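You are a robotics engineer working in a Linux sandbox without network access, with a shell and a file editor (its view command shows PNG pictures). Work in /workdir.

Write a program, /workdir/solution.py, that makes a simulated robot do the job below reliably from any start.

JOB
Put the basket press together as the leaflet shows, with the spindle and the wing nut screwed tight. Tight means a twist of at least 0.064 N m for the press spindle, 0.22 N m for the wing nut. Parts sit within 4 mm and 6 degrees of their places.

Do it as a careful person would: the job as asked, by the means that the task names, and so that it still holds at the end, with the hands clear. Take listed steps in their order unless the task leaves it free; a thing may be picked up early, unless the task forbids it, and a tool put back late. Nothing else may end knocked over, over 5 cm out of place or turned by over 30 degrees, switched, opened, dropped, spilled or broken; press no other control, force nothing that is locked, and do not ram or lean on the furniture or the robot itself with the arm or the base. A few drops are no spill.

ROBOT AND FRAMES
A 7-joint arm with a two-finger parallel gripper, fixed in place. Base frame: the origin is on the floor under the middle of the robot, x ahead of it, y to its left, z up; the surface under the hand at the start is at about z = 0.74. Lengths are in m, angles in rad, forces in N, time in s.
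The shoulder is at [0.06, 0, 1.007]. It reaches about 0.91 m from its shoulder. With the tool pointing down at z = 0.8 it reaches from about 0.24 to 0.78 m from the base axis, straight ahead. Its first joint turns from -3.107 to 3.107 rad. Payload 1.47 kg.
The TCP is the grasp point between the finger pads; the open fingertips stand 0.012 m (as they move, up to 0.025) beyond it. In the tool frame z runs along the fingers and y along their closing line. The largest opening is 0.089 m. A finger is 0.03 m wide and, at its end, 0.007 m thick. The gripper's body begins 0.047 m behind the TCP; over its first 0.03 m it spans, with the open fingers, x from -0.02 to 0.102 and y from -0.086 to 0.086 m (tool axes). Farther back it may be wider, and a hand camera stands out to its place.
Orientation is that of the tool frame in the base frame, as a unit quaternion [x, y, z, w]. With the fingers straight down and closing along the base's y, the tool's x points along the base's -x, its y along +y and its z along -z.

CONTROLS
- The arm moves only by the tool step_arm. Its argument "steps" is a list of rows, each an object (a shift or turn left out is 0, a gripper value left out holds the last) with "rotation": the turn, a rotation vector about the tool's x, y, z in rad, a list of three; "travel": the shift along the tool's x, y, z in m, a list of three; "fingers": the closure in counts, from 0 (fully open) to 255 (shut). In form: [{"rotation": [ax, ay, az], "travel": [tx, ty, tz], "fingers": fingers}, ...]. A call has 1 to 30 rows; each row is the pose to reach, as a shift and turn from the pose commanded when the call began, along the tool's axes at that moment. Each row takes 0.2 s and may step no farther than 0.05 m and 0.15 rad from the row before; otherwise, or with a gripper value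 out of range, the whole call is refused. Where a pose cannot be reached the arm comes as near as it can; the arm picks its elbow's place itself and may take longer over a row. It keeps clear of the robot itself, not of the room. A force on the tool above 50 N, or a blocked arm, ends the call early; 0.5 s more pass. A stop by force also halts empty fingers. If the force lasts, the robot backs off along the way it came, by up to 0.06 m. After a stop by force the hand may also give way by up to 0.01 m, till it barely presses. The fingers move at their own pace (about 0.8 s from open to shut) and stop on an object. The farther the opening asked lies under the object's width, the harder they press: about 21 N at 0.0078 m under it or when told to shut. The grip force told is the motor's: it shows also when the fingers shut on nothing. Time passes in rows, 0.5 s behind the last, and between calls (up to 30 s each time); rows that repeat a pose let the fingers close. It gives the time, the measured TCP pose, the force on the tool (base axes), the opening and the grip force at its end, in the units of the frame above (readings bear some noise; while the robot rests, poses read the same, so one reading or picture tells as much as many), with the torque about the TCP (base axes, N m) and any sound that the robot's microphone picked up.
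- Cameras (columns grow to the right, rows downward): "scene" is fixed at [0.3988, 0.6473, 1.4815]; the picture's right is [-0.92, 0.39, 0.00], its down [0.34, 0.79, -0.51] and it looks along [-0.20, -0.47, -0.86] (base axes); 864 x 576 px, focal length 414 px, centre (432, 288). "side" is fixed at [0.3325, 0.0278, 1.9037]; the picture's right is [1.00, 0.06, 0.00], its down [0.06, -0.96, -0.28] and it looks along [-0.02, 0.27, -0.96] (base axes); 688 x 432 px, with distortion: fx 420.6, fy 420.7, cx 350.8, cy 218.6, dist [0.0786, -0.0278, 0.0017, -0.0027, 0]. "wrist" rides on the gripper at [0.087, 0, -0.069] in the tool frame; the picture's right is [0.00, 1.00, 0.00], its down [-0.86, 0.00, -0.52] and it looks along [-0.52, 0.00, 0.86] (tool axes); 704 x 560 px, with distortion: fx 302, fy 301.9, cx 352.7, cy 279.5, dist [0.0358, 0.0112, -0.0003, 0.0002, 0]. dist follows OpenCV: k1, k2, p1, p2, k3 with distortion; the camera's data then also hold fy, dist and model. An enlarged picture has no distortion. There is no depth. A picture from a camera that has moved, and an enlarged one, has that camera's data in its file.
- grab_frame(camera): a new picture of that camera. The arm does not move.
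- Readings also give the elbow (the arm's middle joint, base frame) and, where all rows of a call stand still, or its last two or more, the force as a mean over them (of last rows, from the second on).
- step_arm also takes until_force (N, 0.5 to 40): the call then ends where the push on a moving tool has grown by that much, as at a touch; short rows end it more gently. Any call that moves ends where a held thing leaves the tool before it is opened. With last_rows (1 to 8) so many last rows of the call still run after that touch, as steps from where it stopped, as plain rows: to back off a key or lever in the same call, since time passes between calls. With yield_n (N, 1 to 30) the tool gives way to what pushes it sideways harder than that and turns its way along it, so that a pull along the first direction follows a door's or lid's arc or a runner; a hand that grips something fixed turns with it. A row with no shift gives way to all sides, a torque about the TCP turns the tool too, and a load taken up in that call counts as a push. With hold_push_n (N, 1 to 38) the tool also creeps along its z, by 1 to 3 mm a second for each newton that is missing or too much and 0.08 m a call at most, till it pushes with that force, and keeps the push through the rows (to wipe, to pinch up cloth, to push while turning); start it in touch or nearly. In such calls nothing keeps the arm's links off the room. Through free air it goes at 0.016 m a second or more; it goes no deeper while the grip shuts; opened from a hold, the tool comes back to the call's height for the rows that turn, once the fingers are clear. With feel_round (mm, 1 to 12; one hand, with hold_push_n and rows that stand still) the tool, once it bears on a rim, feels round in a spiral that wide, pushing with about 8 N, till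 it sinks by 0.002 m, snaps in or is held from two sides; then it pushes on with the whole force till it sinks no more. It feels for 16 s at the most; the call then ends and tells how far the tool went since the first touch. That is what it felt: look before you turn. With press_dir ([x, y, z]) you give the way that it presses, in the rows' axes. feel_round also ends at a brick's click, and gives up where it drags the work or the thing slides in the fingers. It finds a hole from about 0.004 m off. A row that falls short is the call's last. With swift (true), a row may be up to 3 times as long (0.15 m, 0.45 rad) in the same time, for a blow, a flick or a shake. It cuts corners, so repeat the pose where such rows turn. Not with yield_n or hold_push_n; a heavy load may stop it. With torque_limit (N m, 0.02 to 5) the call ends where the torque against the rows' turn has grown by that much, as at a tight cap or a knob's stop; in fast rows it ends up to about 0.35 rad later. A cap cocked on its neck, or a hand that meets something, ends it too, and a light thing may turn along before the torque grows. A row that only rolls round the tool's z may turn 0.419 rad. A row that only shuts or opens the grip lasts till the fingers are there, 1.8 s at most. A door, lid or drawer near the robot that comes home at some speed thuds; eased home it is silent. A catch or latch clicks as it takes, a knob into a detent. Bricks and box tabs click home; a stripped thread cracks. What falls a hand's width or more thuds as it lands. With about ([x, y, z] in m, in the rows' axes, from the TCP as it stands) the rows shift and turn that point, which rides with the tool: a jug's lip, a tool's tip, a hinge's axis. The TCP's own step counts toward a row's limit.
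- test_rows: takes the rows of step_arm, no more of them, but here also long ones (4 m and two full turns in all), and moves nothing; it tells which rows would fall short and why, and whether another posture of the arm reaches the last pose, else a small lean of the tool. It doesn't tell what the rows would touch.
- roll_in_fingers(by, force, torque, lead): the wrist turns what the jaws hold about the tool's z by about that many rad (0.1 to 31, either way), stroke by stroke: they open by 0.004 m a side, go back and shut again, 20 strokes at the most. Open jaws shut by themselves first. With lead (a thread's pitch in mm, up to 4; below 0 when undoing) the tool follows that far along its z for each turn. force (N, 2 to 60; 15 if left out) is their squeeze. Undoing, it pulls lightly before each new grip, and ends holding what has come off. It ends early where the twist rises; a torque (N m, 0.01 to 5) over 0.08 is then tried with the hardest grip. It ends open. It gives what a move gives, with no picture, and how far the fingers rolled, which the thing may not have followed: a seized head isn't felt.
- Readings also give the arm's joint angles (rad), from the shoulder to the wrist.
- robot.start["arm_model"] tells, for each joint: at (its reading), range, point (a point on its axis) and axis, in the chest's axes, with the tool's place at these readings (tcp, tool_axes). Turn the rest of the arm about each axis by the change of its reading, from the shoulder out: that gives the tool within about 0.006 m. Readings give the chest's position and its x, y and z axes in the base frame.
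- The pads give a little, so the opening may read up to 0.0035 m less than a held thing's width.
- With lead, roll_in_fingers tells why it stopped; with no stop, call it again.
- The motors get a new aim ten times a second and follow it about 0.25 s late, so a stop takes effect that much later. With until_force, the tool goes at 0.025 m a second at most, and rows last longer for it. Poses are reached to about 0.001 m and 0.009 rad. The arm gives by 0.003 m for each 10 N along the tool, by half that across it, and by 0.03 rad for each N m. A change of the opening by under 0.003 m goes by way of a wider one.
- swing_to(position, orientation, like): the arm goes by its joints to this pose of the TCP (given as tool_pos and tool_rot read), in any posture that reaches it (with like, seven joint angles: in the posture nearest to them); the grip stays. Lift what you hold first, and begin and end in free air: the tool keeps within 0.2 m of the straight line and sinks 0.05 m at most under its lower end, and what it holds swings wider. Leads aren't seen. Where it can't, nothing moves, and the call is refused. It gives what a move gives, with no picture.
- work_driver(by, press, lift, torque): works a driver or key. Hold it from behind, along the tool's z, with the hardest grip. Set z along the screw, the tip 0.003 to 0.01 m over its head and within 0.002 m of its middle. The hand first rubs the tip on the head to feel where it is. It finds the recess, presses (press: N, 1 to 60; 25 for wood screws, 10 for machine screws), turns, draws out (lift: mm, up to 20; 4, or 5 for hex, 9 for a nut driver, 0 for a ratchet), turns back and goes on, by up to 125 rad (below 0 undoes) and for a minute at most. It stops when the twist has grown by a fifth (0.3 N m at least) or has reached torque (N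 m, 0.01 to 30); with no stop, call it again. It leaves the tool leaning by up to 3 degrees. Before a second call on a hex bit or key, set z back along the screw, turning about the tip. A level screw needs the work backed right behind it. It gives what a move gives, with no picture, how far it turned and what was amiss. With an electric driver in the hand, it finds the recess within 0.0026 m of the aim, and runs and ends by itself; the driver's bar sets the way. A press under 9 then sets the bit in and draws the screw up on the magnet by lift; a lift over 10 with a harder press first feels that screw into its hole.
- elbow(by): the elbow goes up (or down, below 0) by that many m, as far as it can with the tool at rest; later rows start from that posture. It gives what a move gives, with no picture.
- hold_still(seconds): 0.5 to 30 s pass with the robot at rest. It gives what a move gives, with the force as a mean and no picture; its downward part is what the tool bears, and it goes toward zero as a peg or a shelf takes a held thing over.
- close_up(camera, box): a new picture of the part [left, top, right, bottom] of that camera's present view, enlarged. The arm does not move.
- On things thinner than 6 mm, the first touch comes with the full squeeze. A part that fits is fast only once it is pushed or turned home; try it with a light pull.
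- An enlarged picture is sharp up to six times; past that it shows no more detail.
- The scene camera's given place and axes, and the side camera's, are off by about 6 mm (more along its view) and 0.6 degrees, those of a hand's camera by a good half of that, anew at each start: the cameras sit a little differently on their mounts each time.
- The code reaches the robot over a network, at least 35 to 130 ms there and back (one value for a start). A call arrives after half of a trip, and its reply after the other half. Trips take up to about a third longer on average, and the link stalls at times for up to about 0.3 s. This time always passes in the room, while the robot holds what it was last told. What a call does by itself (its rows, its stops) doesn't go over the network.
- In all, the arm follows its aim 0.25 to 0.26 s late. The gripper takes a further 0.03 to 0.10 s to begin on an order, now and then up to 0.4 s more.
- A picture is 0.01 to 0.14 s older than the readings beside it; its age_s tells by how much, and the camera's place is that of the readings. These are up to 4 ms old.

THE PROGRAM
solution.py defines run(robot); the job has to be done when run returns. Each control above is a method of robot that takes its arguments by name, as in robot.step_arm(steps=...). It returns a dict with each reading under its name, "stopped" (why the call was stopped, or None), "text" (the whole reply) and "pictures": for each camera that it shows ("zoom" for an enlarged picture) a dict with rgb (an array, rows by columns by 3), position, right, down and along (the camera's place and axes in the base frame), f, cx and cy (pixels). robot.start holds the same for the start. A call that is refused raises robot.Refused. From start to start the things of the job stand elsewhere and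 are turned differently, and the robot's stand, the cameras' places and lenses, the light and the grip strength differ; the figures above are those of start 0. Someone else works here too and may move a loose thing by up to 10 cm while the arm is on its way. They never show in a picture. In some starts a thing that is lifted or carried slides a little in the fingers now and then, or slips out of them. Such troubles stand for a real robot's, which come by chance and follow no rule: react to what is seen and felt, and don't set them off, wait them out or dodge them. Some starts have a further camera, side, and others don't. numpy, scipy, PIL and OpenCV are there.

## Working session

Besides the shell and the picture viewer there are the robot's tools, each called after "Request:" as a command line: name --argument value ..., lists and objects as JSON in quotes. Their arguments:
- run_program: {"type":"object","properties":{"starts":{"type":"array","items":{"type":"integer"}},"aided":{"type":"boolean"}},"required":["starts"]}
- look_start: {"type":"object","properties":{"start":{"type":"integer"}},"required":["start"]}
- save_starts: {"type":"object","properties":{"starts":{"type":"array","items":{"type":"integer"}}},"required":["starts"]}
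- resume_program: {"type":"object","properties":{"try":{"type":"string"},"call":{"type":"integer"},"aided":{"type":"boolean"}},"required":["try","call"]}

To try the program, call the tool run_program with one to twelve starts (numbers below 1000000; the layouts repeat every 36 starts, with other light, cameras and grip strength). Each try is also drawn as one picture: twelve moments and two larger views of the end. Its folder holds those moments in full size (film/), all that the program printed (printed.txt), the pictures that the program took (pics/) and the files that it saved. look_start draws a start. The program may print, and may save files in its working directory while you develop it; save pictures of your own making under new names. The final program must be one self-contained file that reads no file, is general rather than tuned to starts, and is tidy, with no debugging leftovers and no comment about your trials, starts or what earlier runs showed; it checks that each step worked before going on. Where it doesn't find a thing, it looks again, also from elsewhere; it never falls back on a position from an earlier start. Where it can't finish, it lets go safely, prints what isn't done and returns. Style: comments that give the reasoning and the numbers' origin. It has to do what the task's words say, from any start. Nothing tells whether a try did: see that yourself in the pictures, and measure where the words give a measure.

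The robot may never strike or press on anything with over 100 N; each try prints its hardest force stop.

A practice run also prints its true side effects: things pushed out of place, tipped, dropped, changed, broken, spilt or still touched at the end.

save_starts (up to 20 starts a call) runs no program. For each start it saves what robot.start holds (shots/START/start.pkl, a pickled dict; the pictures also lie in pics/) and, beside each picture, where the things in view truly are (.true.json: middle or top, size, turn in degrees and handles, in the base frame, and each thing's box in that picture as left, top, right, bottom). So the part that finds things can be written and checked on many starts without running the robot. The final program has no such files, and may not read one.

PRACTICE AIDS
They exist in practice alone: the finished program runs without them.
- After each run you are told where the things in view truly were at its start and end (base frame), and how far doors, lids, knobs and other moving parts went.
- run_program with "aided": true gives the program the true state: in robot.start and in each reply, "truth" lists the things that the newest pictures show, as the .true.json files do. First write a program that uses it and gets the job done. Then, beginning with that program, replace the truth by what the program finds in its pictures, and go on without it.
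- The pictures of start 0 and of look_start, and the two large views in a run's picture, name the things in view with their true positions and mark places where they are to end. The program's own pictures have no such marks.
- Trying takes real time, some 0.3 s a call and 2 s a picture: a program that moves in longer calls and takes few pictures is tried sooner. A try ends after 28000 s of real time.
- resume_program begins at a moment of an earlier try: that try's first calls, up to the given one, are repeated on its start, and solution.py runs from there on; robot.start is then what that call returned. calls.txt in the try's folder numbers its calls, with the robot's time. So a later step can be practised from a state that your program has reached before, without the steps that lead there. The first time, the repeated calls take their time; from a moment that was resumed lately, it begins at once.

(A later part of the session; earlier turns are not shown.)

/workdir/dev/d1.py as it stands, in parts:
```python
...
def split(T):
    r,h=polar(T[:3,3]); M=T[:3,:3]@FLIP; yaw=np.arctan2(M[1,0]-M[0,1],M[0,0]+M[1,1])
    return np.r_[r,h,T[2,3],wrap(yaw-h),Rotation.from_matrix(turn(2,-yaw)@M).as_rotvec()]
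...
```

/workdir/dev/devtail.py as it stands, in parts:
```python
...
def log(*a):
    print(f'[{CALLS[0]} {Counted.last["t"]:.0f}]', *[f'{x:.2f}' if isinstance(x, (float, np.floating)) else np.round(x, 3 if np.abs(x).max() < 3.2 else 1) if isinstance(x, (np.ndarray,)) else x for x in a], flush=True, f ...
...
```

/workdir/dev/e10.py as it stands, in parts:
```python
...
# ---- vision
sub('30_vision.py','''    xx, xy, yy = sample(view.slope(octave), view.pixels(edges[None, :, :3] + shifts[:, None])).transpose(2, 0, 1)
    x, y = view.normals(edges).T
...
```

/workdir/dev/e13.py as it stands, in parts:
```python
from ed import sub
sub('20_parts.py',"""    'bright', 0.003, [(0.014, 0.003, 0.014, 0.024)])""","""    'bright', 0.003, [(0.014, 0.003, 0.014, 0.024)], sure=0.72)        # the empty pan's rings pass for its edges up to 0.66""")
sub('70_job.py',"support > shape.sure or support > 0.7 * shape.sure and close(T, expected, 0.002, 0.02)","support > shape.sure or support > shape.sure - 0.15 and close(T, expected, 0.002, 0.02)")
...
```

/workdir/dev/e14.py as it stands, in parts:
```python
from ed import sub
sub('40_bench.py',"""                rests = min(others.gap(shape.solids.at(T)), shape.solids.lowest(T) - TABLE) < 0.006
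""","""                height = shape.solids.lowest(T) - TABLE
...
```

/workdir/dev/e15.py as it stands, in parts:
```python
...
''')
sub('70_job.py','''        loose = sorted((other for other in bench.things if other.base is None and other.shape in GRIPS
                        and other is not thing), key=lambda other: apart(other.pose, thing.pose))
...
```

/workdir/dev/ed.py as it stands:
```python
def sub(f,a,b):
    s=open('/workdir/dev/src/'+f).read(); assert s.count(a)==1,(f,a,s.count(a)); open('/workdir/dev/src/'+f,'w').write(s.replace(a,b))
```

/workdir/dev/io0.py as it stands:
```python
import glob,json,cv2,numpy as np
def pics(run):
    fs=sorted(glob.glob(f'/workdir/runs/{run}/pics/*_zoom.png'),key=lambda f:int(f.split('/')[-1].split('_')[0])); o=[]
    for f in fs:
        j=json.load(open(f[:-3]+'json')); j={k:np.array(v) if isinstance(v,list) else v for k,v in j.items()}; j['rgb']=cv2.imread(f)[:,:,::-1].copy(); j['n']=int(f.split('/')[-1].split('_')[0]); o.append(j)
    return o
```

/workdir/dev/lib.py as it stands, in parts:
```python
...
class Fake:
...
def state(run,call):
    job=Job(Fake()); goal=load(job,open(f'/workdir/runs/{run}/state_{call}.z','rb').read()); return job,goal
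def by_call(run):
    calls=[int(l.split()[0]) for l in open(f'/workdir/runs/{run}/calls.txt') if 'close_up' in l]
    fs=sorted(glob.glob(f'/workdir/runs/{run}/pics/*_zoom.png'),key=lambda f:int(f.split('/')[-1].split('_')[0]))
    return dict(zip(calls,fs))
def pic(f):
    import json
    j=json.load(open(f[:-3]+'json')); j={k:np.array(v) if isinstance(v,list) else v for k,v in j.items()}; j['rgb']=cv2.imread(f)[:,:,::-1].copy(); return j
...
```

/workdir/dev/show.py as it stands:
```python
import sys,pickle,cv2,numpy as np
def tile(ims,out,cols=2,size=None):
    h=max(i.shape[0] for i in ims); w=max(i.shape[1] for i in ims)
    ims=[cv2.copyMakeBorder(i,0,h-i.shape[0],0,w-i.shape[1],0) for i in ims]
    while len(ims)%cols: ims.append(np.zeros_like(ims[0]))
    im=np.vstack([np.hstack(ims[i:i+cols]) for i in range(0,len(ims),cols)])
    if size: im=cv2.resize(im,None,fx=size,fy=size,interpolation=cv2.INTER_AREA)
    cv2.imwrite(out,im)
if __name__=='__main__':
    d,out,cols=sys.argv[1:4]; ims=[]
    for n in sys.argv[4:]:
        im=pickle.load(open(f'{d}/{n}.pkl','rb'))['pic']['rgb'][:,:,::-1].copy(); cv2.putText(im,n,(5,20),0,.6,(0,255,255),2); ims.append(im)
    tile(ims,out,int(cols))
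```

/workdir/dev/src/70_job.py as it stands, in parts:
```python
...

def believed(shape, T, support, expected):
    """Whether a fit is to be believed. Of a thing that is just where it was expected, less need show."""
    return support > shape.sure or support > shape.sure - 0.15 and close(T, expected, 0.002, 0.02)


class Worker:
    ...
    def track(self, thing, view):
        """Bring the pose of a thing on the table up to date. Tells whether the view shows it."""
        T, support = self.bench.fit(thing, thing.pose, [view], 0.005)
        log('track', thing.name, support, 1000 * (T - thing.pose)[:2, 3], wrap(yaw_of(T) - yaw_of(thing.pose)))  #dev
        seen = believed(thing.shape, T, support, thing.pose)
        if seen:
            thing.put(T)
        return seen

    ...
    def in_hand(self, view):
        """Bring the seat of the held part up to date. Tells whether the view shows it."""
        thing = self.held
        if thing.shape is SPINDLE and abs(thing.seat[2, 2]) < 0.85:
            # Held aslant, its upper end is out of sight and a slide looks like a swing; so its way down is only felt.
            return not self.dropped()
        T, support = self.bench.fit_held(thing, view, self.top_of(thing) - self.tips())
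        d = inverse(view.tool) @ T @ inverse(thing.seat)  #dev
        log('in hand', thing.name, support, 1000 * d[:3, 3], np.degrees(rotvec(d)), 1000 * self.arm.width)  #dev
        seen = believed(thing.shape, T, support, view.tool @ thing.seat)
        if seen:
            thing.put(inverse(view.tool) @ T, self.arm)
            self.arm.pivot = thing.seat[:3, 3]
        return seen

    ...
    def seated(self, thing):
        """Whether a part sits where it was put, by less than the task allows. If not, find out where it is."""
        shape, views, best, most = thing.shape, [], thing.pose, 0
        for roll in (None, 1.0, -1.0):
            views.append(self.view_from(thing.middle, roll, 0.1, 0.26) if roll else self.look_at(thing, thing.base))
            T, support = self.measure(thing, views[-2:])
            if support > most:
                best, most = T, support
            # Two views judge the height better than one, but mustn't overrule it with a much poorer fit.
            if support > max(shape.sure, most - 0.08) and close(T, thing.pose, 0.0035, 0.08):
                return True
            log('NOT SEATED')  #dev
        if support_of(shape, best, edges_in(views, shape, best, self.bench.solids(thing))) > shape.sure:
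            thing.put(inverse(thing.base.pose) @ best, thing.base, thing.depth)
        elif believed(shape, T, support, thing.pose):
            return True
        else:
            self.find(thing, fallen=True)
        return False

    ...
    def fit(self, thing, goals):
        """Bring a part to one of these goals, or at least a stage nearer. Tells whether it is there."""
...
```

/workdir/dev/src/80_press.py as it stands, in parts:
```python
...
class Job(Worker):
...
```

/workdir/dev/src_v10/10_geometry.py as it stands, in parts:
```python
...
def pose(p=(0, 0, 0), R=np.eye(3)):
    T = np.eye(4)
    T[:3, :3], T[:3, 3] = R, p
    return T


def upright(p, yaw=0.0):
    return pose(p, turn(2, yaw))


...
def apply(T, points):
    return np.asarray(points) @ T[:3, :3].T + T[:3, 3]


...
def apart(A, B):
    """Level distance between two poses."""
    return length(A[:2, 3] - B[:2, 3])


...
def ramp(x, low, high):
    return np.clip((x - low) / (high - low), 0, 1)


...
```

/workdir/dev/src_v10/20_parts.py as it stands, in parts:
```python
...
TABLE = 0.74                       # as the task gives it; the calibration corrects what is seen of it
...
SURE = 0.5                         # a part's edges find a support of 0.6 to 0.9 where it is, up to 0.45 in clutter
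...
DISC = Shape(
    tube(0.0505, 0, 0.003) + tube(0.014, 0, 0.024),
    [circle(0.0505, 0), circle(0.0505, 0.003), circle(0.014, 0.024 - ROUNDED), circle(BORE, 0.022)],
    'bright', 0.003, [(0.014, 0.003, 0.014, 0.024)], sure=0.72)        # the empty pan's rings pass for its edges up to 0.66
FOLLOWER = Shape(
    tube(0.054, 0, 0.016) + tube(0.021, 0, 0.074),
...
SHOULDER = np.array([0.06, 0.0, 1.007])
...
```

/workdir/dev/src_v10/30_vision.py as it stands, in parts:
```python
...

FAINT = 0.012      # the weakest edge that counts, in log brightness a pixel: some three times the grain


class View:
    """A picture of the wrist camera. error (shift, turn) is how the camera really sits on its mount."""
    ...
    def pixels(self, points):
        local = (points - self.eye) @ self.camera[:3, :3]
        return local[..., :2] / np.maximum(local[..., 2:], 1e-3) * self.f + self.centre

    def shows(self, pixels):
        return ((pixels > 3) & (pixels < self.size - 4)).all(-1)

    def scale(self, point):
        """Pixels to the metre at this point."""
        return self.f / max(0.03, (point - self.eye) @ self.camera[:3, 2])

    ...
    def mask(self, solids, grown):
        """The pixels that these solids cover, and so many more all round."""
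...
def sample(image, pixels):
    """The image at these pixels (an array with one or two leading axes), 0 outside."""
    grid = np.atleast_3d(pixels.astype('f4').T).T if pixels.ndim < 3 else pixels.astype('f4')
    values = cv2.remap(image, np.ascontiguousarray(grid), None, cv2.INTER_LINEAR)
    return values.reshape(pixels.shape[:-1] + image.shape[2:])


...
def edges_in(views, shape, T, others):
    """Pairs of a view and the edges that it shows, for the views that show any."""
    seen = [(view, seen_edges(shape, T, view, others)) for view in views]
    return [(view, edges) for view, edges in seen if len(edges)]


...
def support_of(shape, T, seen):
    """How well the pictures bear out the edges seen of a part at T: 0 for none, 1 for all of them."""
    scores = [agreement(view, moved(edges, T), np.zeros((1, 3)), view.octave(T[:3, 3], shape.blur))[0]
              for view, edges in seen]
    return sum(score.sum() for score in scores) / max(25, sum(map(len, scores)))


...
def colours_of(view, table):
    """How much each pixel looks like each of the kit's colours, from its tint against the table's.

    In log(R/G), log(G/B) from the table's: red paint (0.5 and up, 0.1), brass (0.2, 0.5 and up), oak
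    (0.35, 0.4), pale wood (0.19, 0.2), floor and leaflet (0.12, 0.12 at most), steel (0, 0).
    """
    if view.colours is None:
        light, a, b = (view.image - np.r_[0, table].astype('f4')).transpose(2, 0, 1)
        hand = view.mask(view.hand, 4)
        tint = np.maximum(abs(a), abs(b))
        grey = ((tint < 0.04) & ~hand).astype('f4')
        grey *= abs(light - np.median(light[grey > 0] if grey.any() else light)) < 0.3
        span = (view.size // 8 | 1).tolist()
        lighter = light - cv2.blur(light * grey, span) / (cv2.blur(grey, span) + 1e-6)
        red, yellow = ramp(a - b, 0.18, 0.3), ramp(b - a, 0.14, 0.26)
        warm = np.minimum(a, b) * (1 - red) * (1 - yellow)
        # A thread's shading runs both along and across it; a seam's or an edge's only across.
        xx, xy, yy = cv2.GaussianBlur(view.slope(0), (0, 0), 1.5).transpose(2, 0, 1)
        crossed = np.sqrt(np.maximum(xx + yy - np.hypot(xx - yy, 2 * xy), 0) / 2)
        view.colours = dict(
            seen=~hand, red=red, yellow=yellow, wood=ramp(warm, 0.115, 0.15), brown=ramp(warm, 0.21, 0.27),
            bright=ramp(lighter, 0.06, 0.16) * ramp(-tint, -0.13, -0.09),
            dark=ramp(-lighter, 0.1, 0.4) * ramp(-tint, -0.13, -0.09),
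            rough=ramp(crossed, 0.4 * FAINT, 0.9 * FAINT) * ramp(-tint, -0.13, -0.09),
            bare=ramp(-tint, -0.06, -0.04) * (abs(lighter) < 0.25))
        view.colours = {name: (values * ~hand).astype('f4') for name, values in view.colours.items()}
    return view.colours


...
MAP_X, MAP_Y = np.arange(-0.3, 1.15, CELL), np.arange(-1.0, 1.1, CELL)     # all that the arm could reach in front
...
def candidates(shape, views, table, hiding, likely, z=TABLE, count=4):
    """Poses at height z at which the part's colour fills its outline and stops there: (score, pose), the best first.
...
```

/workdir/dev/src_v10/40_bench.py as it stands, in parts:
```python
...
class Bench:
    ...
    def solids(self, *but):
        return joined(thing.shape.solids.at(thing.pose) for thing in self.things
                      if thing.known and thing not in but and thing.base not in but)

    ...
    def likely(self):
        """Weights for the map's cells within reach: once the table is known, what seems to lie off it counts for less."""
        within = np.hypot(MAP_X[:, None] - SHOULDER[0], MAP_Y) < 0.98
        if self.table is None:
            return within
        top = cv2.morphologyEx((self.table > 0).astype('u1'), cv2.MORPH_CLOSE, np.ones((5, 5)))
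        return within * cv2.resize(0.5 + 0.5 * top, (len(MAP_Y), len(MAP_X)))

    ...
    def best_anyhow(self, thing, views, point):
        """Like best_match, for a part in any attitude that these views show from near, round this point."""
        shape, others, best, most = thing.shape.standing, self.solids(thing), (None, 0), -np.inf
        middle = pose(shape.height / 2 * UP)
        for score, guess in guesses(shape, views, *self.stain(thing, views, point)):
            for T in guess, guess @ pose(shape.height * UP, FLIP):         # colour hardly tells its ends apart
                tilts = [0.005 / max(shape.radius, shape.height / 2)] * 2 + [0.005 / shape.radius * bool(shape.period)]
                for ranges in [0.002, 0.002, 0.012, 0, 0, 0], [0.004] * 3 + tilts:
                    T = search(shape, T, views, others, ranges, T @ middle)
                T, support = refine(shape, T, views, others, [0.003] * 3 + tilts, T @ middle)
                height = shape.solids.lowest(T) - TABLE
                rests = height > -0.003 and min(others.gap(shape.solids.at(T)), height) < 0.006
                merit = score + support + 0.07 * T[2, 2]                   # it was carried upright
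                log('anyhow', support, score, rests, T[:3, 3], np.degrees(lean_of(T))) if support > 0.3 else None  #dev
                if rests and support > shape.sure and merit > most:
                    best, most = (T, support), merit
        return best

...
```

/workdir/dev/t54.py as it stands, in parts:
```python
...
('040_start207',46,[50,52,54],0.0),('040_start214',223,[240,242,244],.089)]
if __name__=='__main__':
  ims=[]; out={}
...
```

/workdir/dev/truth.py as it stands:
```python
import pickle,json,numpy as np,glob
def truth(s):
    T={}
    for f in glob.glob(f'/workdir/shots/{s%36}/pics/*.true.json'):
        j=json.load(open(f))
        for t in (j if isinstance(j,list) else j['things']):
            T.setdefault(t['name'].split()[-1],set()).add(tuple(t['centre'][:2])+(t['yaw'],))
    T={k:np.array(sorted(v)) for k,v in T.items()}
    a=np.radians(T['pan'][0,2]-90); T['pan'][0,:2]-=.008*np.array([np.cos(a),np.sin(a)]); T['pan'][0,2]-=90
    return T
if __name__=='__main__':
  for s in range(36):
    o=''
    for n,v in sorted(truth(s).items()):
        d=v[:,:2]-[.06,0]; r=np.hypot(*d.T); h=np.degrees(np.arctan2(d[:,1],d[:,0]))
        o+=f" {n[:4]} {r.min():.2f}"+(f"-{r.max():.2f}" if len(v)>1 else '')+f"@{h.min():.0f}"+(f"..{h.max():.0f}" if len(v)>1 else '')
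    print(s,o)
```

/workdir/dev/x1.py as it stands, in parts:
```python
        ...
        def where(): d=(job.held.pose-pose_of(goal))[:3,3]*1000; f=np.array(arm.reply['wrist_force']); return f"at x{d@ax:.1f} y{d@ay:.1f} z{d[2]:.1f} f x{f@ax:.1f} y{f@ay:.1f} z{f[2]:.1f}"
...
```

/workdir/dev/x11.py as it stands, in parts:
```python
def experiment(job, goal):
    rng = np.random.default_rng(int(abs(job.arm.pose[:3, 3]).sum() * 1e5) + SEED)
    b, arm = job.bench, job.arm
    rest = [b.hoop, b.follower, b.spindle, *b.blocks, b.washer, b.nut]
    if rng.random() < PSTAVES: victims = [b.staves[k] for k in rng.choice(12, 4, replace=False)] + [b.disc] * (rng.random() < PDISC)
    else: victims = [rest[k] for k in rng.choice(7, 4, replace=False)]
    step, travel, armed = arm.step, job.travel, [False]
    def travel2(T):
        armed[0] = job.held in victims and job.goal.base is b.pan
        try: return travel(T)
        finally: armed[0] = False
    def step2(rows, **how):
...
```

Request:
save_starts --starts '[560,561,562,563,564,565,566,567,568,569,570,571,572,573,574,575,576,577,578,579]'

```text
shots/560: start.pkl, pics/000_scene.true.json, pics/000_wrist.true.json, pics/000_side.true.json
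shots/561: start.pkl, pics/000_scene.true.json, pics/000_wrist.true.json, pics/000_side.true.json
shots/562: start.pkl, pics/000_scene.true.json, pics/000_wrist.true.json, pics/000_side.true.json
shots/563: start.pkl, pics/000_scene.true.json, pics/000_wrist.true.json, pics/000_side.true.json
shots/564: start.pkl, pics/000_scene.true.json, pics/000_wrist.true.json, pics/000_side.true.json
shots/565: start.pkl, pics/000_scene.true.json, pics/000_wrist.true.json, pics/000_side.true.json
shots/566: start.pkl, pics/000_scene.true.json, pics/000_wrist.true.json, pics/000_side.true.json
shots/567: start.pkl, pics/000_scene.true.json, pics/000_wrist.true.json, pics/000_side.true.json
shots/568: start.pkl, pics/000_scene.true.json, pics/000_wrist.true.json, pics/000_side.true.json
shots/569: start.pkl, pics/000_scene.true.json, pics/000_wrist.true.json, pics/000_side.true.json
shots/570: start.pkl, pics/000_scene.true.json, pics/000_wrist.true.json, pics/000_side.true.json
shots/571: start.pkl, pics/000_scene.true.json, pics/000_wrist.true.json, pics/000_side.true.json
shots/572: start.pkl, pics/000_scene.true.json, pics/000_wrist.true.json, pics/000_side.true.json
shots/573: start.pkl, pics/000_scene.true.json, pics/000_wrist.true.json, pics/000_side.true.json
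shots/574: start.pkl, pics/000_scene.true.json, pics/000_wrist.true.json, pics/000_side.true.json
shots/575: start.pkl, pics/000_scene.true.json, pics/000_wrist.true.json, pics/000_side.true.json
shots/576: start.pkl, pics/000_scene.true.json, pics/000_wrist.true.json, pics/000_side.true.json
shots/577: start.pkl, pics/000_scene.true.json, pics/000_wrist.true.json, pics/000_side.true.json
shots/578: start.pkl, pics/000_scene.true.json, pics/000_wrist.true.json, pics/000_side.true.json
shots/579: start.pkl, pics/000_scene.true.json, pics/000_wrist.true.json, pics/000_side.true.json
```

Request:
save_starts --starts '[580,581,582,583,584,585,586,587,588,589,590,591,592,593,594,595,596,597,598,599]'

```text
shots/580: start.pkl, pics/000_scene.true.json, pics/000_wrist.true.json, pics/000_side.true.json
shots/581: start.pkl, pics/000_scene.true.json, pics/000_wrist.true.json, pics/000_side.true.json
shots/582: start.pkl, pics/000_scene.true.json, pics/000_wrist.true.json, pics/000_side.true.json
shots/583: start.pkl, pics/000_scene.true.json, pics/000_wrist.true.json, pics/000_side.true.json
shots/584: start.pkl, pics/000_scene.true.json, pics/000_wrist.true.json, pics/000_side.true.json
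shots/585: start.pkl, pics/000_scene.true.json, pics/000_wrist.true.json, pics/000_side.true.json
shots/586: start.pkl, pics/000_scene.true.json, pics/000_wrist.true.json, pics/000_side.true.json
shots/587: start.pkl, pics/000_scene.true.json, pics/000_wrist.true.json, pics/000_side.true.json
shots/588: start.pkl, pics/000_scene.true.json, pics/000_wrist.true.json, pics/000_side.true.json
shots/589: start.pkl, pics/000_scene.true.json, pics/000_wrist.true.json, pics/000_side.true.json
shots/590: start.pkl, pics/000_scene.true.json, pics/000_wrist.true.json, pics/000_side.true.json
shots/591: start.pkl, pics/000_scene.true.json, pics/000_wrist.true.json, pics/000_side.true.json
shots/592: start.pkl, pics/000_scene.true.json, pics/000_wrist.true.json, pics/000_side.true.json
shots/593: start.pkl, pics/000_scene.true.json, pics/000_wrist.true.json, pics/000_side.true.json
shots/594: start.pkl, pics/000_scene.true.json, pics/000_wrist.true.json, pics/000_side.true.json
shots/595: start.pkl, pics/000_scene.true.json, pics/000_wrist.true.json, pics/000_side.true.json
shots/596: start.pkl, pics/000_scene.true.json, pics/000_wrist.true.json, pics/000_side.true.json
shots/597: start.pkl, pics/000_scene.true.json, pics/000_wrist.true.json, pics/000_side.true.json
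shots/598: start.pkl, pics/000_scene.true.json, pics/000_wrist.true.json, pics/000_side.true.json
shots/599: start.pkl, pics/000_scene.true.json, pics/000_wrist.true.json, pics/000_side.true.json
```

Request:
save_starts --starts '[600,601,602,603,604,605,606,607,608,609,610,611,612,613,614,615,616,617,618,619]'

```text
shots/600: start.pkl, pics/000_scene.true.json, pics/000_wrist.true.json, pics/000_side.true.json
shots/601: start.pkl, pics/000_scene.true.json, pics/000_wrist.true.json, pics/000_side.true.json
shots/602: start.pkl, pics/000_scene.true.json, pics/000_wrist.true.json, pics/000_side.true.json
shots/603: start.pkl, pics/000_scene.true.json, pics/000_wrist.true.json, pics/000_side.true.json
shots/604: start.pkl, pics/000_scene.true.json, pics/000_wrist.true.json, pics/000_side.true.json
shots/605: start.pkl, pics/000_scene.true.json, pics/000_wrist.true.json, pics/000_side.true.json
shots/606: start.pkl, pics/000_scene.true.json, pics/000_wrist.true.json, pics/000_side.true.json
shots/607: start.pkl, pics/000_scene.true.json, pics/000_wrist.true.json, pics/000_side.true.json
shots/608: start.pkl, pics/000_scene.true.json, pics/000_wrist.true.json, pics/000_side.true.json
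shots/609: start.pkl, pics/000_scene.true.json, pics/000_wrist.true.json, pics/000_side.true.json
shots/610: start.pkl, pics/000_scene.true.json, pics/000_wrist.true.json, pics/000_side.true.json
shots/611: start.pkl, pics/000_scene.true.json, pics/000_wrist.true.json, pics/000_side.true.json
shots/612: start.pkl, pics/000_scene.true.json, pics/000_wrist.true.json, pics/000_side.true.json
shots/613: start.pkl, pics/000_scene.true.json, pics/000_wrist.true.json, pics/000_side.true.json
shots/614: start.pkl, pics/000_scene.true.json, pics/000_wrist.true.json, pics/000_side.true.json
shots/615: start.pkl, pics/000_scene.true.json, pics/000_wrist.true.json, pics/000_side.true.json
shots/616: start.pkl, pics/000_scene.true.json, pics/000_wrist.true.json, pics/000_side.true.json
shots/617: start.pkl, pics/000_scene.true.json, pics/000_wrist.true.json, pics/000_side.true.json
shots/618: start.pkl, pics/000_scene.true.json, pics/000_wrist.true.json, pics/000_side.true.json
shots/619: start.pkl, pics/000_scene.true.json, pics/000_wrist.true.json, pics/000_side.true.json
```

Request:
save_starts --starts '[620,621,622,623,624,625,626,627,628,629,630,631,632,633,634,635,636,637,638,639]'

```text
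shots/620: start.pkl, pics/000_scene.true.json, pics/000_wrist.true.json, pics/000_side.true.json
shots/621: start.pkl, pics/000_scene.true.json, pics/000_wrist.true.json, pics/000_side.true.json
shots/622: start.pkl, pics/000_scene.true.json, pics/000_wrist.true.json, pics/000_side.true.json
shots/623: start.pkl, pics/000_scene.true.json, pics/000_wrist.true.json, pics/000_side.true.json
shots/624: start.pkl, pics/000_scene.true.json, pics/000_wrist.true.json, pics/000_side.true.json
shots/625: start.pkl, pics/000_scene.true.json, pics/000_wrist.true.json, pics/000_side.true.json
shots/626: start.pkl, pics/000_scene.true.json, pics/000_wrist.true.json, pics/000_side.true.json
shots/627: start.pkl, pics/000_scene.true.json, pics/000_wrist.true.json, pics/000_side.true.json
shots/628: start.pkl, pics/000_scene.true.json, pics/000_wrist.true.json, pics/000_side.true.json
shots/629: start.pkl, pics/000_scene.true.json, pics/000_wrist.true.json, pics/000_side.true.json
shots/630: start.pkl, pics/000_scene.true.json, pics/000_wrist.true.json, pics/000_side.true.json
shots/631: start.pkl, pics/000_scene.true.json, pics/000_wrist.true.json, pics/000_side.true.json
shots/632: start.pkl, pics/000_scene.true.json, pics/000_wrist.true.json, pics/000_side.true.json
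shots/633: start.pkl, pics/000_scene.true.json, pics/000_wrist.true.json, pics/000_side.true.json
shots/634: start.pkl, pics/000_scene.true.json, pics/000_wrist.true.json, pics/000_side.true.json
shots/635: start.pkl, pics/000_scene.true.json, pics/000_wrist.true.json, pics/000_side.true.json
shots/636: start.pkl, pics/000_scene.true.json, pics/000_wrist.true.json, pics/000_side.true.json
shots/637: start.pkl, pics/000_scene.true.json, pics/000_wrist.true.json, pics/000_side.true.json
shots/638: start.pkl, pics/000_scene.true.json, pics/000_wrist.true.json, pics/000_side.true.json
shots/639: start.pkl, pics/000_scene.true.json, pics/000_wrist.true.json, pics/000_side.true.json
```

Request:
save_starts --starts '[640,641,642,643,644,645,646,647,648,649,650,651,652,653,654,655,656,657,658,659]'

```text
shots/640: start.pkl, pics/000_scene.true.json, pics/000_wrist.true.json, pics/000_side.true.json
shots/641: start.pkl, pics/000_scene.true.json, pics/000_wrist.true.json, pics/000_side.true.json
shots/642: start.pkl, pics/000_scene.true.json, pics/000_wrist.true.json, pics/000_side.true.json
shots/643: start.pkl, pics/000_scene.true.json, pics/000_wrist.true.json, pics/000_side.true.json
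shots/644: start.pkl, pics/000_scene.true.json, pics/000_wrist.true.json, pics/000_side.true.json
shots/645: start.pkl, pics/000_scene.true.json, pics/000_wrist.true.json, pics/000_side.true.json
shots/646: start.pkl, pics/000_scene.true.json, pics/000_wrist.true.json, pics/000_side.true.json
shots/647: start.pkl, pics/000_scene.true.json, pics/000_wrist.true.json, pics/000_side.true.json
shots/648: start.pkl, pics/000_scene.true.json, pics/000_wrist.true.json, pics/000_side.true.json
shots/649: start.pkl, pics/000_scene.true.json, pics/000_wrist.true.json, pics/000_side.true.json
shots/650: start.pkl, pics/000_scene.true.json, pics/000_wrist.true.json, pics/000_side.true.json
shots/651: start.pkl, pics/000_scene.true.json, pics/000_wrist.true.json, pics/000_side.true.json
shots/652: start.pkl, pics/000_scene.true.json, pics/000_wrist.true.json, pics/000_side.true.json
shots/653: start.pkl, pics/000_scene.true.json, pics/000_wrist.true.json, pics/000_side.true.json
shots/654: start.pkl, pics/000_scene.true.json, pics/000_wrist.true.json, pics/000_side.true.json
shots/655: start.pkl, pics/000_scene.true.json, pics/000_wrist.true.json, pics/000_side.true.json
shots/656: start.pkl, pics/000_scene.true.json, pics/000_wrist.true.json, pics/000_side.true.json
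shots/657: start.pkl, pics/000_scene.true.json, pics/000_wrist.true.json, pics/000_side.true.json
shots/658: start.pkl, pics/000_scene.true.json, pics/000_wrist.true.json, pics/000_side.true.json
shots/659: start.pkl, pics/000_scene.true.json, pics/000_wrist.true.json, pics/000_side.true.json
```

```bash
cd /workdir/dev; cat > t57.py <<'E'
import glob,cv2,numpy as np,json
from show import tile
S={}
for d in sorted(glob.glob('/workdir/runs/*_start*'))+sorted(glob.glob('/workdir/shots/*')):
    s=int(d.split('start')[-1].split('/')[-1]); f=d+'/pics/000_wrist.png'
    if s in S or not glob.glob(f): continue
    im=cv2.imread(f)[:,:,::-1].astype('f4'); g=im.mean(2)
    m=np.median(im[:330].reshape(-1,3),0)
    noise=np.median(abs(cv2.Laplacian(g,cv2.CV_32F))[:400])/m.mean()
    a=np.hypot(*np.gradient(cv2.GaussianBlur(g,(0,0),.5))); b=np.hypot(*np.gradient(cv2.GaussianBlur(g,(0,0),2)))
    k=b>np.quantile(b,.98)
    S[s]=(m.mean(),np.log(m[0]/m[1]),np.log(m[1]/m[2]),noise,a[k].mean()/b[k].mean(),(im[:400].max(2)>252).mean(),f)
print(len(S)); pick=[]
for i,n in enumerate(['bright','rg','gb','noise','sharp']):
    r=sorted(S,key=lambda s:S[s][i]); fm=lambda s:f'{s}:{S[s][i]:.3g}'
    print(n,*map(fm,r[:7]),'|',fm(r[len(r)//2]),'|',*map(fm,r[-9:]))
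    pick+= r[:2]+r[-4:] if i==0 else r[-2:] if i==3 else r[:2] if i==4 else [r[0],r[-1]]
ims=[]
for s in dict.fromkeys(pick):
    im=cv2.imread(S[s][-1]); cv2.putText(im,str(s),(5,40),0,1.3,(0,255,255),3); ims.append(im)
tile(ims,'a.jpg',5,0.45)
E
python3 t57.py
```

```text
274
bright 184:94.7 141:97.7 601:100 513:107 653:112 207:112 535:112 | 516:142 | 534:170 547:170 214:172 51:173 651:174 192:177 121:181 570:202 219:238
rg 211:-0.122 582:-0.114 529:-0.113 508:-0.109 544:-0.098 550:-0.0976 630:-0.0906 | 22:0 | 603:0.0695 213:0.0755 23:0.0795 191:0.0795 224:0.0834 6:0.103 192:0.118 547:0.124 24:0.169
gb 211:-0.127 529:-0.123 582:-0.102 201:-0.0994 0:-0.0978 625:-0.0935 565:-0.0929 | 639:0.0123 | 540:0.103 19:0.108 603:0.11 6:0.115 567:0.121 562:0.127 24:0.134 204:0.136 568:0.157
noise 219:0.0126 214:0.0136 547:0.0137 21:0.0148 5:0.0148 205:0.0149 14:0.0149 | 598:0.0179 | 513:0.0219 631:0.0219 209:0.0219 133:0.0224 642:0.0224 601:0.0233 141:0.0239 184:0.0246 61:0.0248
sharp 622:1.45 597:1.47 524:1.5 516:1.51 119:1.51 217:1.52 201:1.52 | 645:1.71 | 66:1.9 32:1.91 638:1.91 609:1.91 569:1.92 625:1.92 210:1.93 527:1.94 24:1.99
```

View /workdir/dev/a.jpg

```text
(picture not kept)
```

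```bash
cd /workdir/dev; cat > t58.py <<'E'
"""offline survey from a run's pictures"""
from lib import *
import lib
def survey(run,gain=1,verbose=False):
    m=by_call(run); ps=[pic(m[c]) for c in sorted(m)[:12]]
    job=Job(Fake()); b=job.bench; it=iter(ps); views=[]
    def nxt(*a,**k):
        p=next(it); v=lib.View(p,.089,job.arm.error); v.p=p; views.append(v); return v
    job.overview=job.view_from=nxt
    job.arm.lift=job.arm.unwind=job.arm.raise_elbow=lambda *a,**k: None
    try: job.survey(); res='ok'
    except (GiveUp,Mishap,StopIteration) as e: res=repr(e)
    return job,views,res
if __name__=='__main__':
  for run in sys.argv[1:]:
    job,views,res=survey(run); b=job.bench; print(run,res,len(views),b.tint)
    s=int(run.split('start')[1]); T=truth(s)
    for name,pts in [('table',[(0.45,0.3,.74),(0.7,0.05,.74)]),('follower',[(T['follower'][0,0]+.038,T['follower'][0,1],.756)]),('disc',[(T['disc'][0,0]+.02,T['disc'][0,1],.743)]),('rack',[(*T['stave'][:,:2].mean(0),.768)])]+[(t.name,[apply(t.pose,(0.014,0.005,t.shape.face))]) for t in (*b.blocks,b.washer,b.stand) if t.known]:
        for p in pts:
            print(name,*[sample(v.rgb,v.pixels(np.array([p])))[0].round().astype(int)-10 for v in views if v.shows(v.pixels(np.array([p])))[0]][:7])
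E
python3 t58.py 041_start219 036_start183
```

```text
041_start219 GiveUp('not found: rack, stand, drain disc, block') 11 [-0.044 -0.033]
table [211 221 229] [219 230 238] [219 229 237] [80 82 86] [222 232 240] [213 224 231] [217 228 235]
table [220 232 241] [231 243 252] [248 255 255] [225 236 246] [220 231 240] [236 247 254] [229 240 250]
follower [239 197 161] [255 255 248] [254 254 253] [255 255 239] [255 254 223] [254 254 236] [254 254 254]
disc [253 253 254] [238 240 241] [124 124 123] [249 250 250] [62 62 64]
rack [255 254 219] [255 254 215] [183 138 103] [173 167 152] [101 104 108] [77 79 82] [254 237 199]
block [255 216 159] [255 230 173] [255 210 154] [254 221 164] [255 216 157]
washer [255 254 148] [255 254 138] [254 254 156]
036_start183 ok 8 [-0.028 -0.033]
table [118 122 126] [148 153 158] [119 122 127] [58 59 61] [128 132 136] [125 130 135] [121 125 129]
table [126 131 136] [128 133 138] [149 153 158] [130 135 141]
follower [133 107  84] [171 146 126] [192 165 144] [182 157 137]
disc [163 165 169] [156 157 160]
rack [164 145 124] [188 165 135] [107  78  55] [191 193 198]
block [154 117  82] [158 119  85] [171 132  98]
block [158 118  82] [42 42 43] [35 33 33] [172 133  99] [30 30 31]
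washer [241 201  84]
stand [163 141 115] [158 136 110] [174 153 126]
```

```bash
cd /workdir/dev; cat > e17.py <<'E'
from ed import sub
sub('30_vision.py','''        hand = view.mask(view.hand, 4)
        tint = np.maximum(abs(a), abs(b))
''','''        hand = view.mask(view.hand, 4)
        # In strong light the red of wood is the first to reach the top of the scale. Where the green does
        # too, a pixel may be pale wood or steel, but is not to be taken for the table.
        a = np.where((view.rgb[..., 0] > BURNT) & (b < 0.42), np.maximum(a, b), a)
        burnt = (view.rgb[..., :2] > BURNT).all(2)
        tint = np.maximum(abs(a), abs(b))
''')
sub('30_vision.py','''            seen=~hand, red=red, yellow=yellow, wood=ramp(warm, 0.115, 0.15), brown=ramp(warm, 0.21, 0.27),
            bright=ramp(lighter, 0.06, 0.16) * ramp(-tint, -0.13, -0.09),
''','''            seen=~hand, red=red, yellow=yellow, brown=ramp(warm, 0.21, 0.27),
            wood=np.maximum(ramp(warm, 0.115, 0.15), burnt * (1 - yellow)),
            bright=np.maximum(ramp(lighter, 0.06, 0.16), burnt) * ramp(-tint, -0.13, -0.09),
''')
sub('30_vision.py','''(abs(lighter) < 0.25))''','''(abs(lighter) < 0.25) * ~burnt)''')
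sub('30_vision.py','''FAINT = 0.012      # the weakest edge that counts, in log brightness a pixel: some three times the grain
''','''FAINT = 0.012      # the weakest edge that counts, in log brightness a pixel: some three times the grain
BURNT = 260        # the top of the scale less the grain, plus the 10 that View adds
''')
E
python3 e17.py; cat > t59.py <<'E'
from t58 import *
import t58
def check(run,gain):
    if gain!=1:
        def p2(f):
            p=lib.pic(f); p['rgb']=np.clip(p['rgb']*gain,0,255).astype('u1'); return p
        t58.pic=p2
    else: t58.pic=lib.pic
    job,views,res=survey(run); return job,views,res
if __name__=='__main__':
  for run in sys.argv[2:]:
    g=float(sys.argv[1]); t0=time.time()
    if g>5:
        m=by_call(run); g=g/np.median(pic(m[sorted(m)[4]])['rgb'][:400].mean(2))
    job,views,res=check(run,g); b=job.bench; s=''
    fs=sorted(glob.glob(f'/workdir/runs/{run}/state_*.z'),key=lambda f:int(f.split('_')[-1][:-2]))
    if fs:
        ref=state(run,fs[0].split('_')[-1][:-2])[0].bench
        for t,r in zip(b.things[:10],ref.things):
            rs=ref.blocks if t in b.blocks else [r]
            if t.known and min(apart(t.pose,r.pose) for r in rs)>0.005: s+=f' WRONG {t.name}'
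        if b.table is not None: s+=f' table {(b.table>0).sum()} vs {(ref.table>0).sum()} extra {((b.table>0.03)&(ref.table==0)).sum()}'
    else: s=str([(t.name,t.pose[:2,3].round(3)) for t in b.things[:10] if t.known])
    print(run,f'gain {g:.2f}',res,len(views),[t.name for t in b.things[:10] if not t.known],s,f'{time.time()-t0:.0f}s',flush=True)
E
python3 t59.py 1 041_start219 > o1.txt 2>&1 & python3 t59.py 215 041_start216 041_start220 > o2.txt 2>&1; wait; cat o1.txt o2.txt
```

```text
041_start219 gain 1.00 GiveUp('not found: drain disc') 11 ['drain disc'] [('pan', array([0.601, 0.374])), ('rack', array([0.273, 0.3  ])), ('follower', array([0.739, 0.176])), ('stand', array([ 0.645, -0.081])), ('hoop', array([0.355, 0.526])), ('wing nut', array([0.579, 0.131])), ('washer', array([ 0.783, -0.179])), ('block', array([ 0.735, -0.021])), ('block', array([0.503, 0.064]))] 10s
041_start216 gain 1.50 ok 8 []  table 3029 vs 3084 extra 0 10s
041_start220 gain 1.58 GiveUp('not found: drain disc') 11 ['drain disc']  9s
```

```bash
cd /workdir/dev; cat > t60.py <<'E'
from t59 import *
for run,g in ('041_start219',1),('041_start220',1.58):
    job,views,res=check(run,g); b=job.bench; T=truth(int(run.split('start')[1]))['disc'][0]
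    print(T); thing=b.disc
    for score,C in candidates(DISC,views,b.tint,b.solids(thing),b.likely(),count=10):
        F,s=b.fit(thing,C,views,0.01); print(round(score,2),C[:2,3],round(s,2))
    F,s=b.fit(thing,upright((*T[:2],TABLE)),views,0.01); print('true',F[:2,3],s,[round(support_of(DISC,F,[e]),2) for e in edges_in(views,DISC,F,b.solids(thing))])
E
python3 t60.py
```

```text
[  0.891   0.045 141.   ]
0.7 [0.06  0.002] 0.52
0.59 [0.891 0.047] 0.71
0.48 [0.426 0.128] 0.07
0.45 [1.005 0.155] 0.15
0.44 [ 0.102 -0.178] 0.24
0.43 [0.054 0.167] 0.12
0.43 [ 0.699 -0.724] 0.06
0.42 [0.906 0.257] 0.14
0.4 [ 0.189 -0.193] 0.13
0.37 [-0.285  0.284] 0.35
true [0.891 0.046] 0.7038014321794711 [np.float64(0.64), np.float64(0.69), np.float64(0.71), np.float64(0.73), np.float64(0.68)]
[  0.92   -0.019 -87.   ]
0.69 [ 0.921 -0.016] 0.61
0.61 [0.012 0.281] 0.19
0.47 [0.072 0.02 ] 0.52
0.47 [-0.228  0.686] 0.11
0.46 [0.606 0.731] 0.36
0.45 [ 0.282 -0.226] -0.04
0.45 [ 0.42  -0.553] 0.13
0.44 [0.96  0.185] 0.17
0.44 [0.048 0.332] 0.04
0.43 [-0.042  0.434] 0.11
true [ 0.92  -0.018] 0.6081153885279321 [np.float64(0.63), np.float64(0.71), np.float64(0.46)]
```

```bash
cd /workdir/dev; cat > e18.py <<'E'
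from ed import sub
sub('20_parts.py',''', sure=0.72)        # the empty pan's rings pass for its edges up to 0.66
''',''')
SURE_IN_PAN = {DISC: 0.72}         # the empty pan's rings pass for its edges with a support of up to 0.66
''')
sub('40_bench.py','''                if rests and support > shape.sure and merit > most:''','''                if rests and support > SURE_IN_PAN.get(shape, SURE) and merit > most:''')
sub('40_bench.py','''        within = np.hypot(MAP_X[:, None] - SHOULDER[0], MAP_Y) < 0.98
''','''        reach = np.hypot(MAP_X[:, None] - SHOULDER[0], MAP_Y)
        within = (reach > 0.15) & (reach < 0.98)
''')
sub('70_job.py','''def believed(shape, T, support, expected):''','''def believed(T, support, sure, expected):''')
sub('70_job.py','''    return support > shape.sure or support > shape.sure - 0.15 and''','''    return support > sure or support > sure - 0.15 and''')
sub('70_job.py','''believed(thing.shape, T, support, thing.pose)''','''believed(T, support, thing.shape.sure, thing.pose)''')
sub('70_job.py','''believed(thing.shape, T, support, view.tool @ thing.seat)''','''believed(T, support, SURE, view.tool @ thing.seat)''')
sub('70_job.py','''        shape, views, best, most = thing.shape, [], thing.pose, 0
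''','''        shape, sure = thing.shape, SURE_IN_PAN.get(thing.shape, SURE)
        views, best, most = [], thing.pose, 0
''')
sub('70_job.py','''max(shape.sure, most - 0.08)''','''max(sure, most - 0.08)''')
sub('70_job.py','''self.bench.solids(thing))) > shape.sure:''','''self.bench.solids(thing))) > sure:''')
sub('70_job.py','''believed(shape, T, support, thing.pose)''','''believed(T, support, sure, thing.pose)''')
E
python3 e18.py; grep -n "\.sure" src/*.py | cut -c1-150; (python3 t59.py 1 041_start219; python3 t59.py 215 041_start216 041_start217 041_start218 041_start221 041_start222 ) > o1.txt 2>&1 & python3 t59.py 215 041_start220 041_start223 041_start224 041_start225 041_start226 041_start227 > o2.txt 2>&1; wait; cut -c1-200 o1.txt o2.txt
f(){ grep -v "ends\|cand\|anyhow\| way \|track\|gripped" ../runs/041_start$1/log.txt | tail -$2 | cut -c1-200; echo; }; f 221 42
```

```text
src/20_parts.py:67:        self.colour, self.face, self.blur, self.sure = colour, face, blur, sure
src/40_bench.py:165:            if support > thing.shape.sure and support + score > most and heavy.gap(thing.shape.solids.at(T)) > -0.004:
src/70_job.py:75:        seen = believed(T, support, thing.shape.sure, thing.pose)
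041_start219 gain 1.00 ok 8 [] [('pan', array([0.601, 0.374])), ('rack', array([0.273, 0.3  ])), ('follower', array([0.739, 0.176])), ('stand', array([ 0.645, -0.081])), ('hoop', array([0.355, 0.526])
041_start216 gain 1.50 ok 8 []  table 3029 vs 3084 extra 0 13s
041_start217 gain 1.54 ok 8 []  table 2747 vs 3081 extra 0 15s
041_start218 gain 1.65 ok 8 []  table 2626 vs 3044 extra 0 17s
041_start221 gain 1.51 ok 8 []  table 3056 vs 3085 extra 0 15s
041_start222 gain 1.53 ok 8 []  table 3034 vs 3078 extra 0 11s
041_start220 gain 1.58 ok 8 []  table 1507 vs 3095 extra 0 16s
041_start223 gain 1.80 ok 8 []  table 2011 vs 3056 extra 0 12s
041_start224 gain 1.88 ok 8 []  table 2654 vs 3122 extra 0 16s
041_start225 gain 1.85 ok 8 []  table 2779 vs 3080 extra 0 19s
041_start226 gain 1.41 ok 8 []  table 3042 vs 3093 extra 0 12s
041_start227 gain 1.47 ok 8 []  table 3064 vs 3109 extra 0 11s
[235 419] == step stave 12 q [ 0.2  0.1  0.3  2.  -0.   1.1  1.1]
[235 419] take stave [0.159 0.461 0.746] pick [ 0.471  1.36   0.84   0.883  0.     0.    -0.   ] place [ 0.478  0.538  0.879  1.428  0.     0.    -0.   ] pan
[246 438] in hand stave 0.76 [0.085 0.179 0.808] [-0.128 -0.344  0.069] 11.70
[251 448] lowered True -0.50 [0.726 0.684] [-0.6, -1.0, -0.2]
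[254 451] measure stave 0.74 [ 0.104  0.296 -0.098] [-0.015 -0.009  0.102]
[254 451] == step the hoop q [ 0.2  0.   0.4  2.  -0.   1.1 -1.4]
[254 451] take hoop [0.375 0.475 0.74 ] pick [0.487 0.937 0.767 0.33  0.    0.    0.   ] place [ 0.513  0.681  0.906 -1.331  0.     0.    -0.   ] pan
[266 468] DROP hoop 15 [0.527 0.275 0.93 ] from pan 0.00
[266 468] MISHAP the hoop dropped on purpose 1.00 [0.458 0.321 0.98 ] [0.2, -0.5, -0.7]
[266 468] == mishap q [ 0.4  0.1  0.3  1.9 -0.   1.2  1.4]
[269 470] == step the hoop q [ 0.4  0.1  0.3  1.8 -0.   1.2  1.4]
[270 470] measure hoop 0.51 [ 0.478 -0.615 -1.084] [-0.004 -1.023 -0.498]
[270 470] == step the follower q [ 0.4  0.1  0.3  1.8 -0.   1.2  1.4]
[270 470] take follower [0.788 0.067 0.74 ] pick [ 0.73   0.092  0.819 -0.092 -0.    -0.07  -0.   ] place [ 0.538  0.522  0.888 -0.127 -0.    -0.07  -0.   ] pan
[281 488] in hand follower 0.76 [0.653 0.131 0.458] [-0.057 -0.417 -0.007] 41.20
[282 490] MISHAP the follower stopped in row 1: the force on the tool changed by as much as was asked 40.60 [0.527 0.268 1.004] [0.4, 0.9, -1.4]
[282 490] == mishap q [ 0.2  0.2  0.4  1.8 -0.1  1.1  0.2]
[285 492] == step the follower q [ 0.2  0.2  0.4  1.7 -0.1  1.2  0.2]
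[287 492] in hand follower 0.77 [-0.263 -0.16  -0.571] [-0.481 -1.537 -0.044] 40.60
[288 494] MISHAP the follower stopped in row 1: the force on the tool changed by as much as was asked 40.60 [0.526 0.27  1.003] [-0.5, -0.3, -0.3]
[288 494] == mishap q [ 0.2  0.1  0.4  1.8 -0.1  1.1  0.2]
[291 496] == step the follower q [ 0.2  0.1  0.4  1.7 -0.1  1.2  0.2]
[293 496] in hand follower 0.76 [ 0.234 -0.105 -0.101] [-0.167 -0.944 -0.01 ] 40.60
[294 498] MISHAP the follower stopped in row 1: the force on the tool changed by as much as was asked 40.60 [0.527 0.269 1.003] [0.1, -0.8, -0.2]
[294 498] == mishap q [ 0.2  0.1  0.4  1.8 -0.1  1.1  0.2]
[297 500] == step the follower q [ 0.2  0.1  0.4  1.8 -0.1  1.2  0.2]
[299 503] in hand follower 0.83 [ 0.208 -0.005  0.067] [ 0.057 -0.605  0.018] 40.60
[305 513] found follower [0.417 0.483 0.74 ] 0.00 0.07 lean 0.00
[305 513] == step the follower q [ 0.4  0.   0.6  1.7 -0.   0.9  0. ]
[305 513] take follower [0.417 0.483 0.74 ] pick [0.601 0.935 0.818 0.113 0.    0.    0.   ] place [ 0.538  0.523  0.887 -0.113  0.     0.     0.   ] pan
[316 530] in hand follower 0.77 [0.757 0.332 1.184] [ 0.004 -0.344  0.002] 41.90
[317 532] MISHAP the follower stopped in row 1: the force on the tool changed by as much as was asked 41.90 [0.525 0.269 1.003] [0.1, 0.6, -0.5]
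[317 532] == mishap q [ 0.2  0.2  0.4  1.7 -0.1  1.3  0.2]
[320 533] == step the follower q [ 0.2  0.2  0.4  1.6 -0.1  1.3  0.2]
[322 534] in hand follower 0.76 [1.729 0.061 0.17 ] [ 0.027 -2.57  -0.003] 40.90
[323 536] MISHAP the follower stopped in row 1: the force on the tool changed by as much as was asked 40.90 [0.525 0.268 1.004] [-1.3, 0.1, -0.2]
[323 536] == mishap q [ 0.2  0.2  0.4  1.7 -0.1  1.2  0.2]
[326 537] == step the follower q [ 0.2  0.2  0.4  1.6 -0.1  1.3  0.2]
[328 538] in hand follower 0.78 [ 0.57  -0.141 -0.143] [-0.495 -1.837 -0.029] 40.90
[338 554] LOST the follower the pan is nowhere to be seen
[340 561] in hand follower 0.83 [-0.018 -0.114  0.049] [-0.07  -0.071 -0.006] 40.90
[346 573] found follower [0.419 0.484 0.74 ] 0.00 0.07 lean 0.00
```

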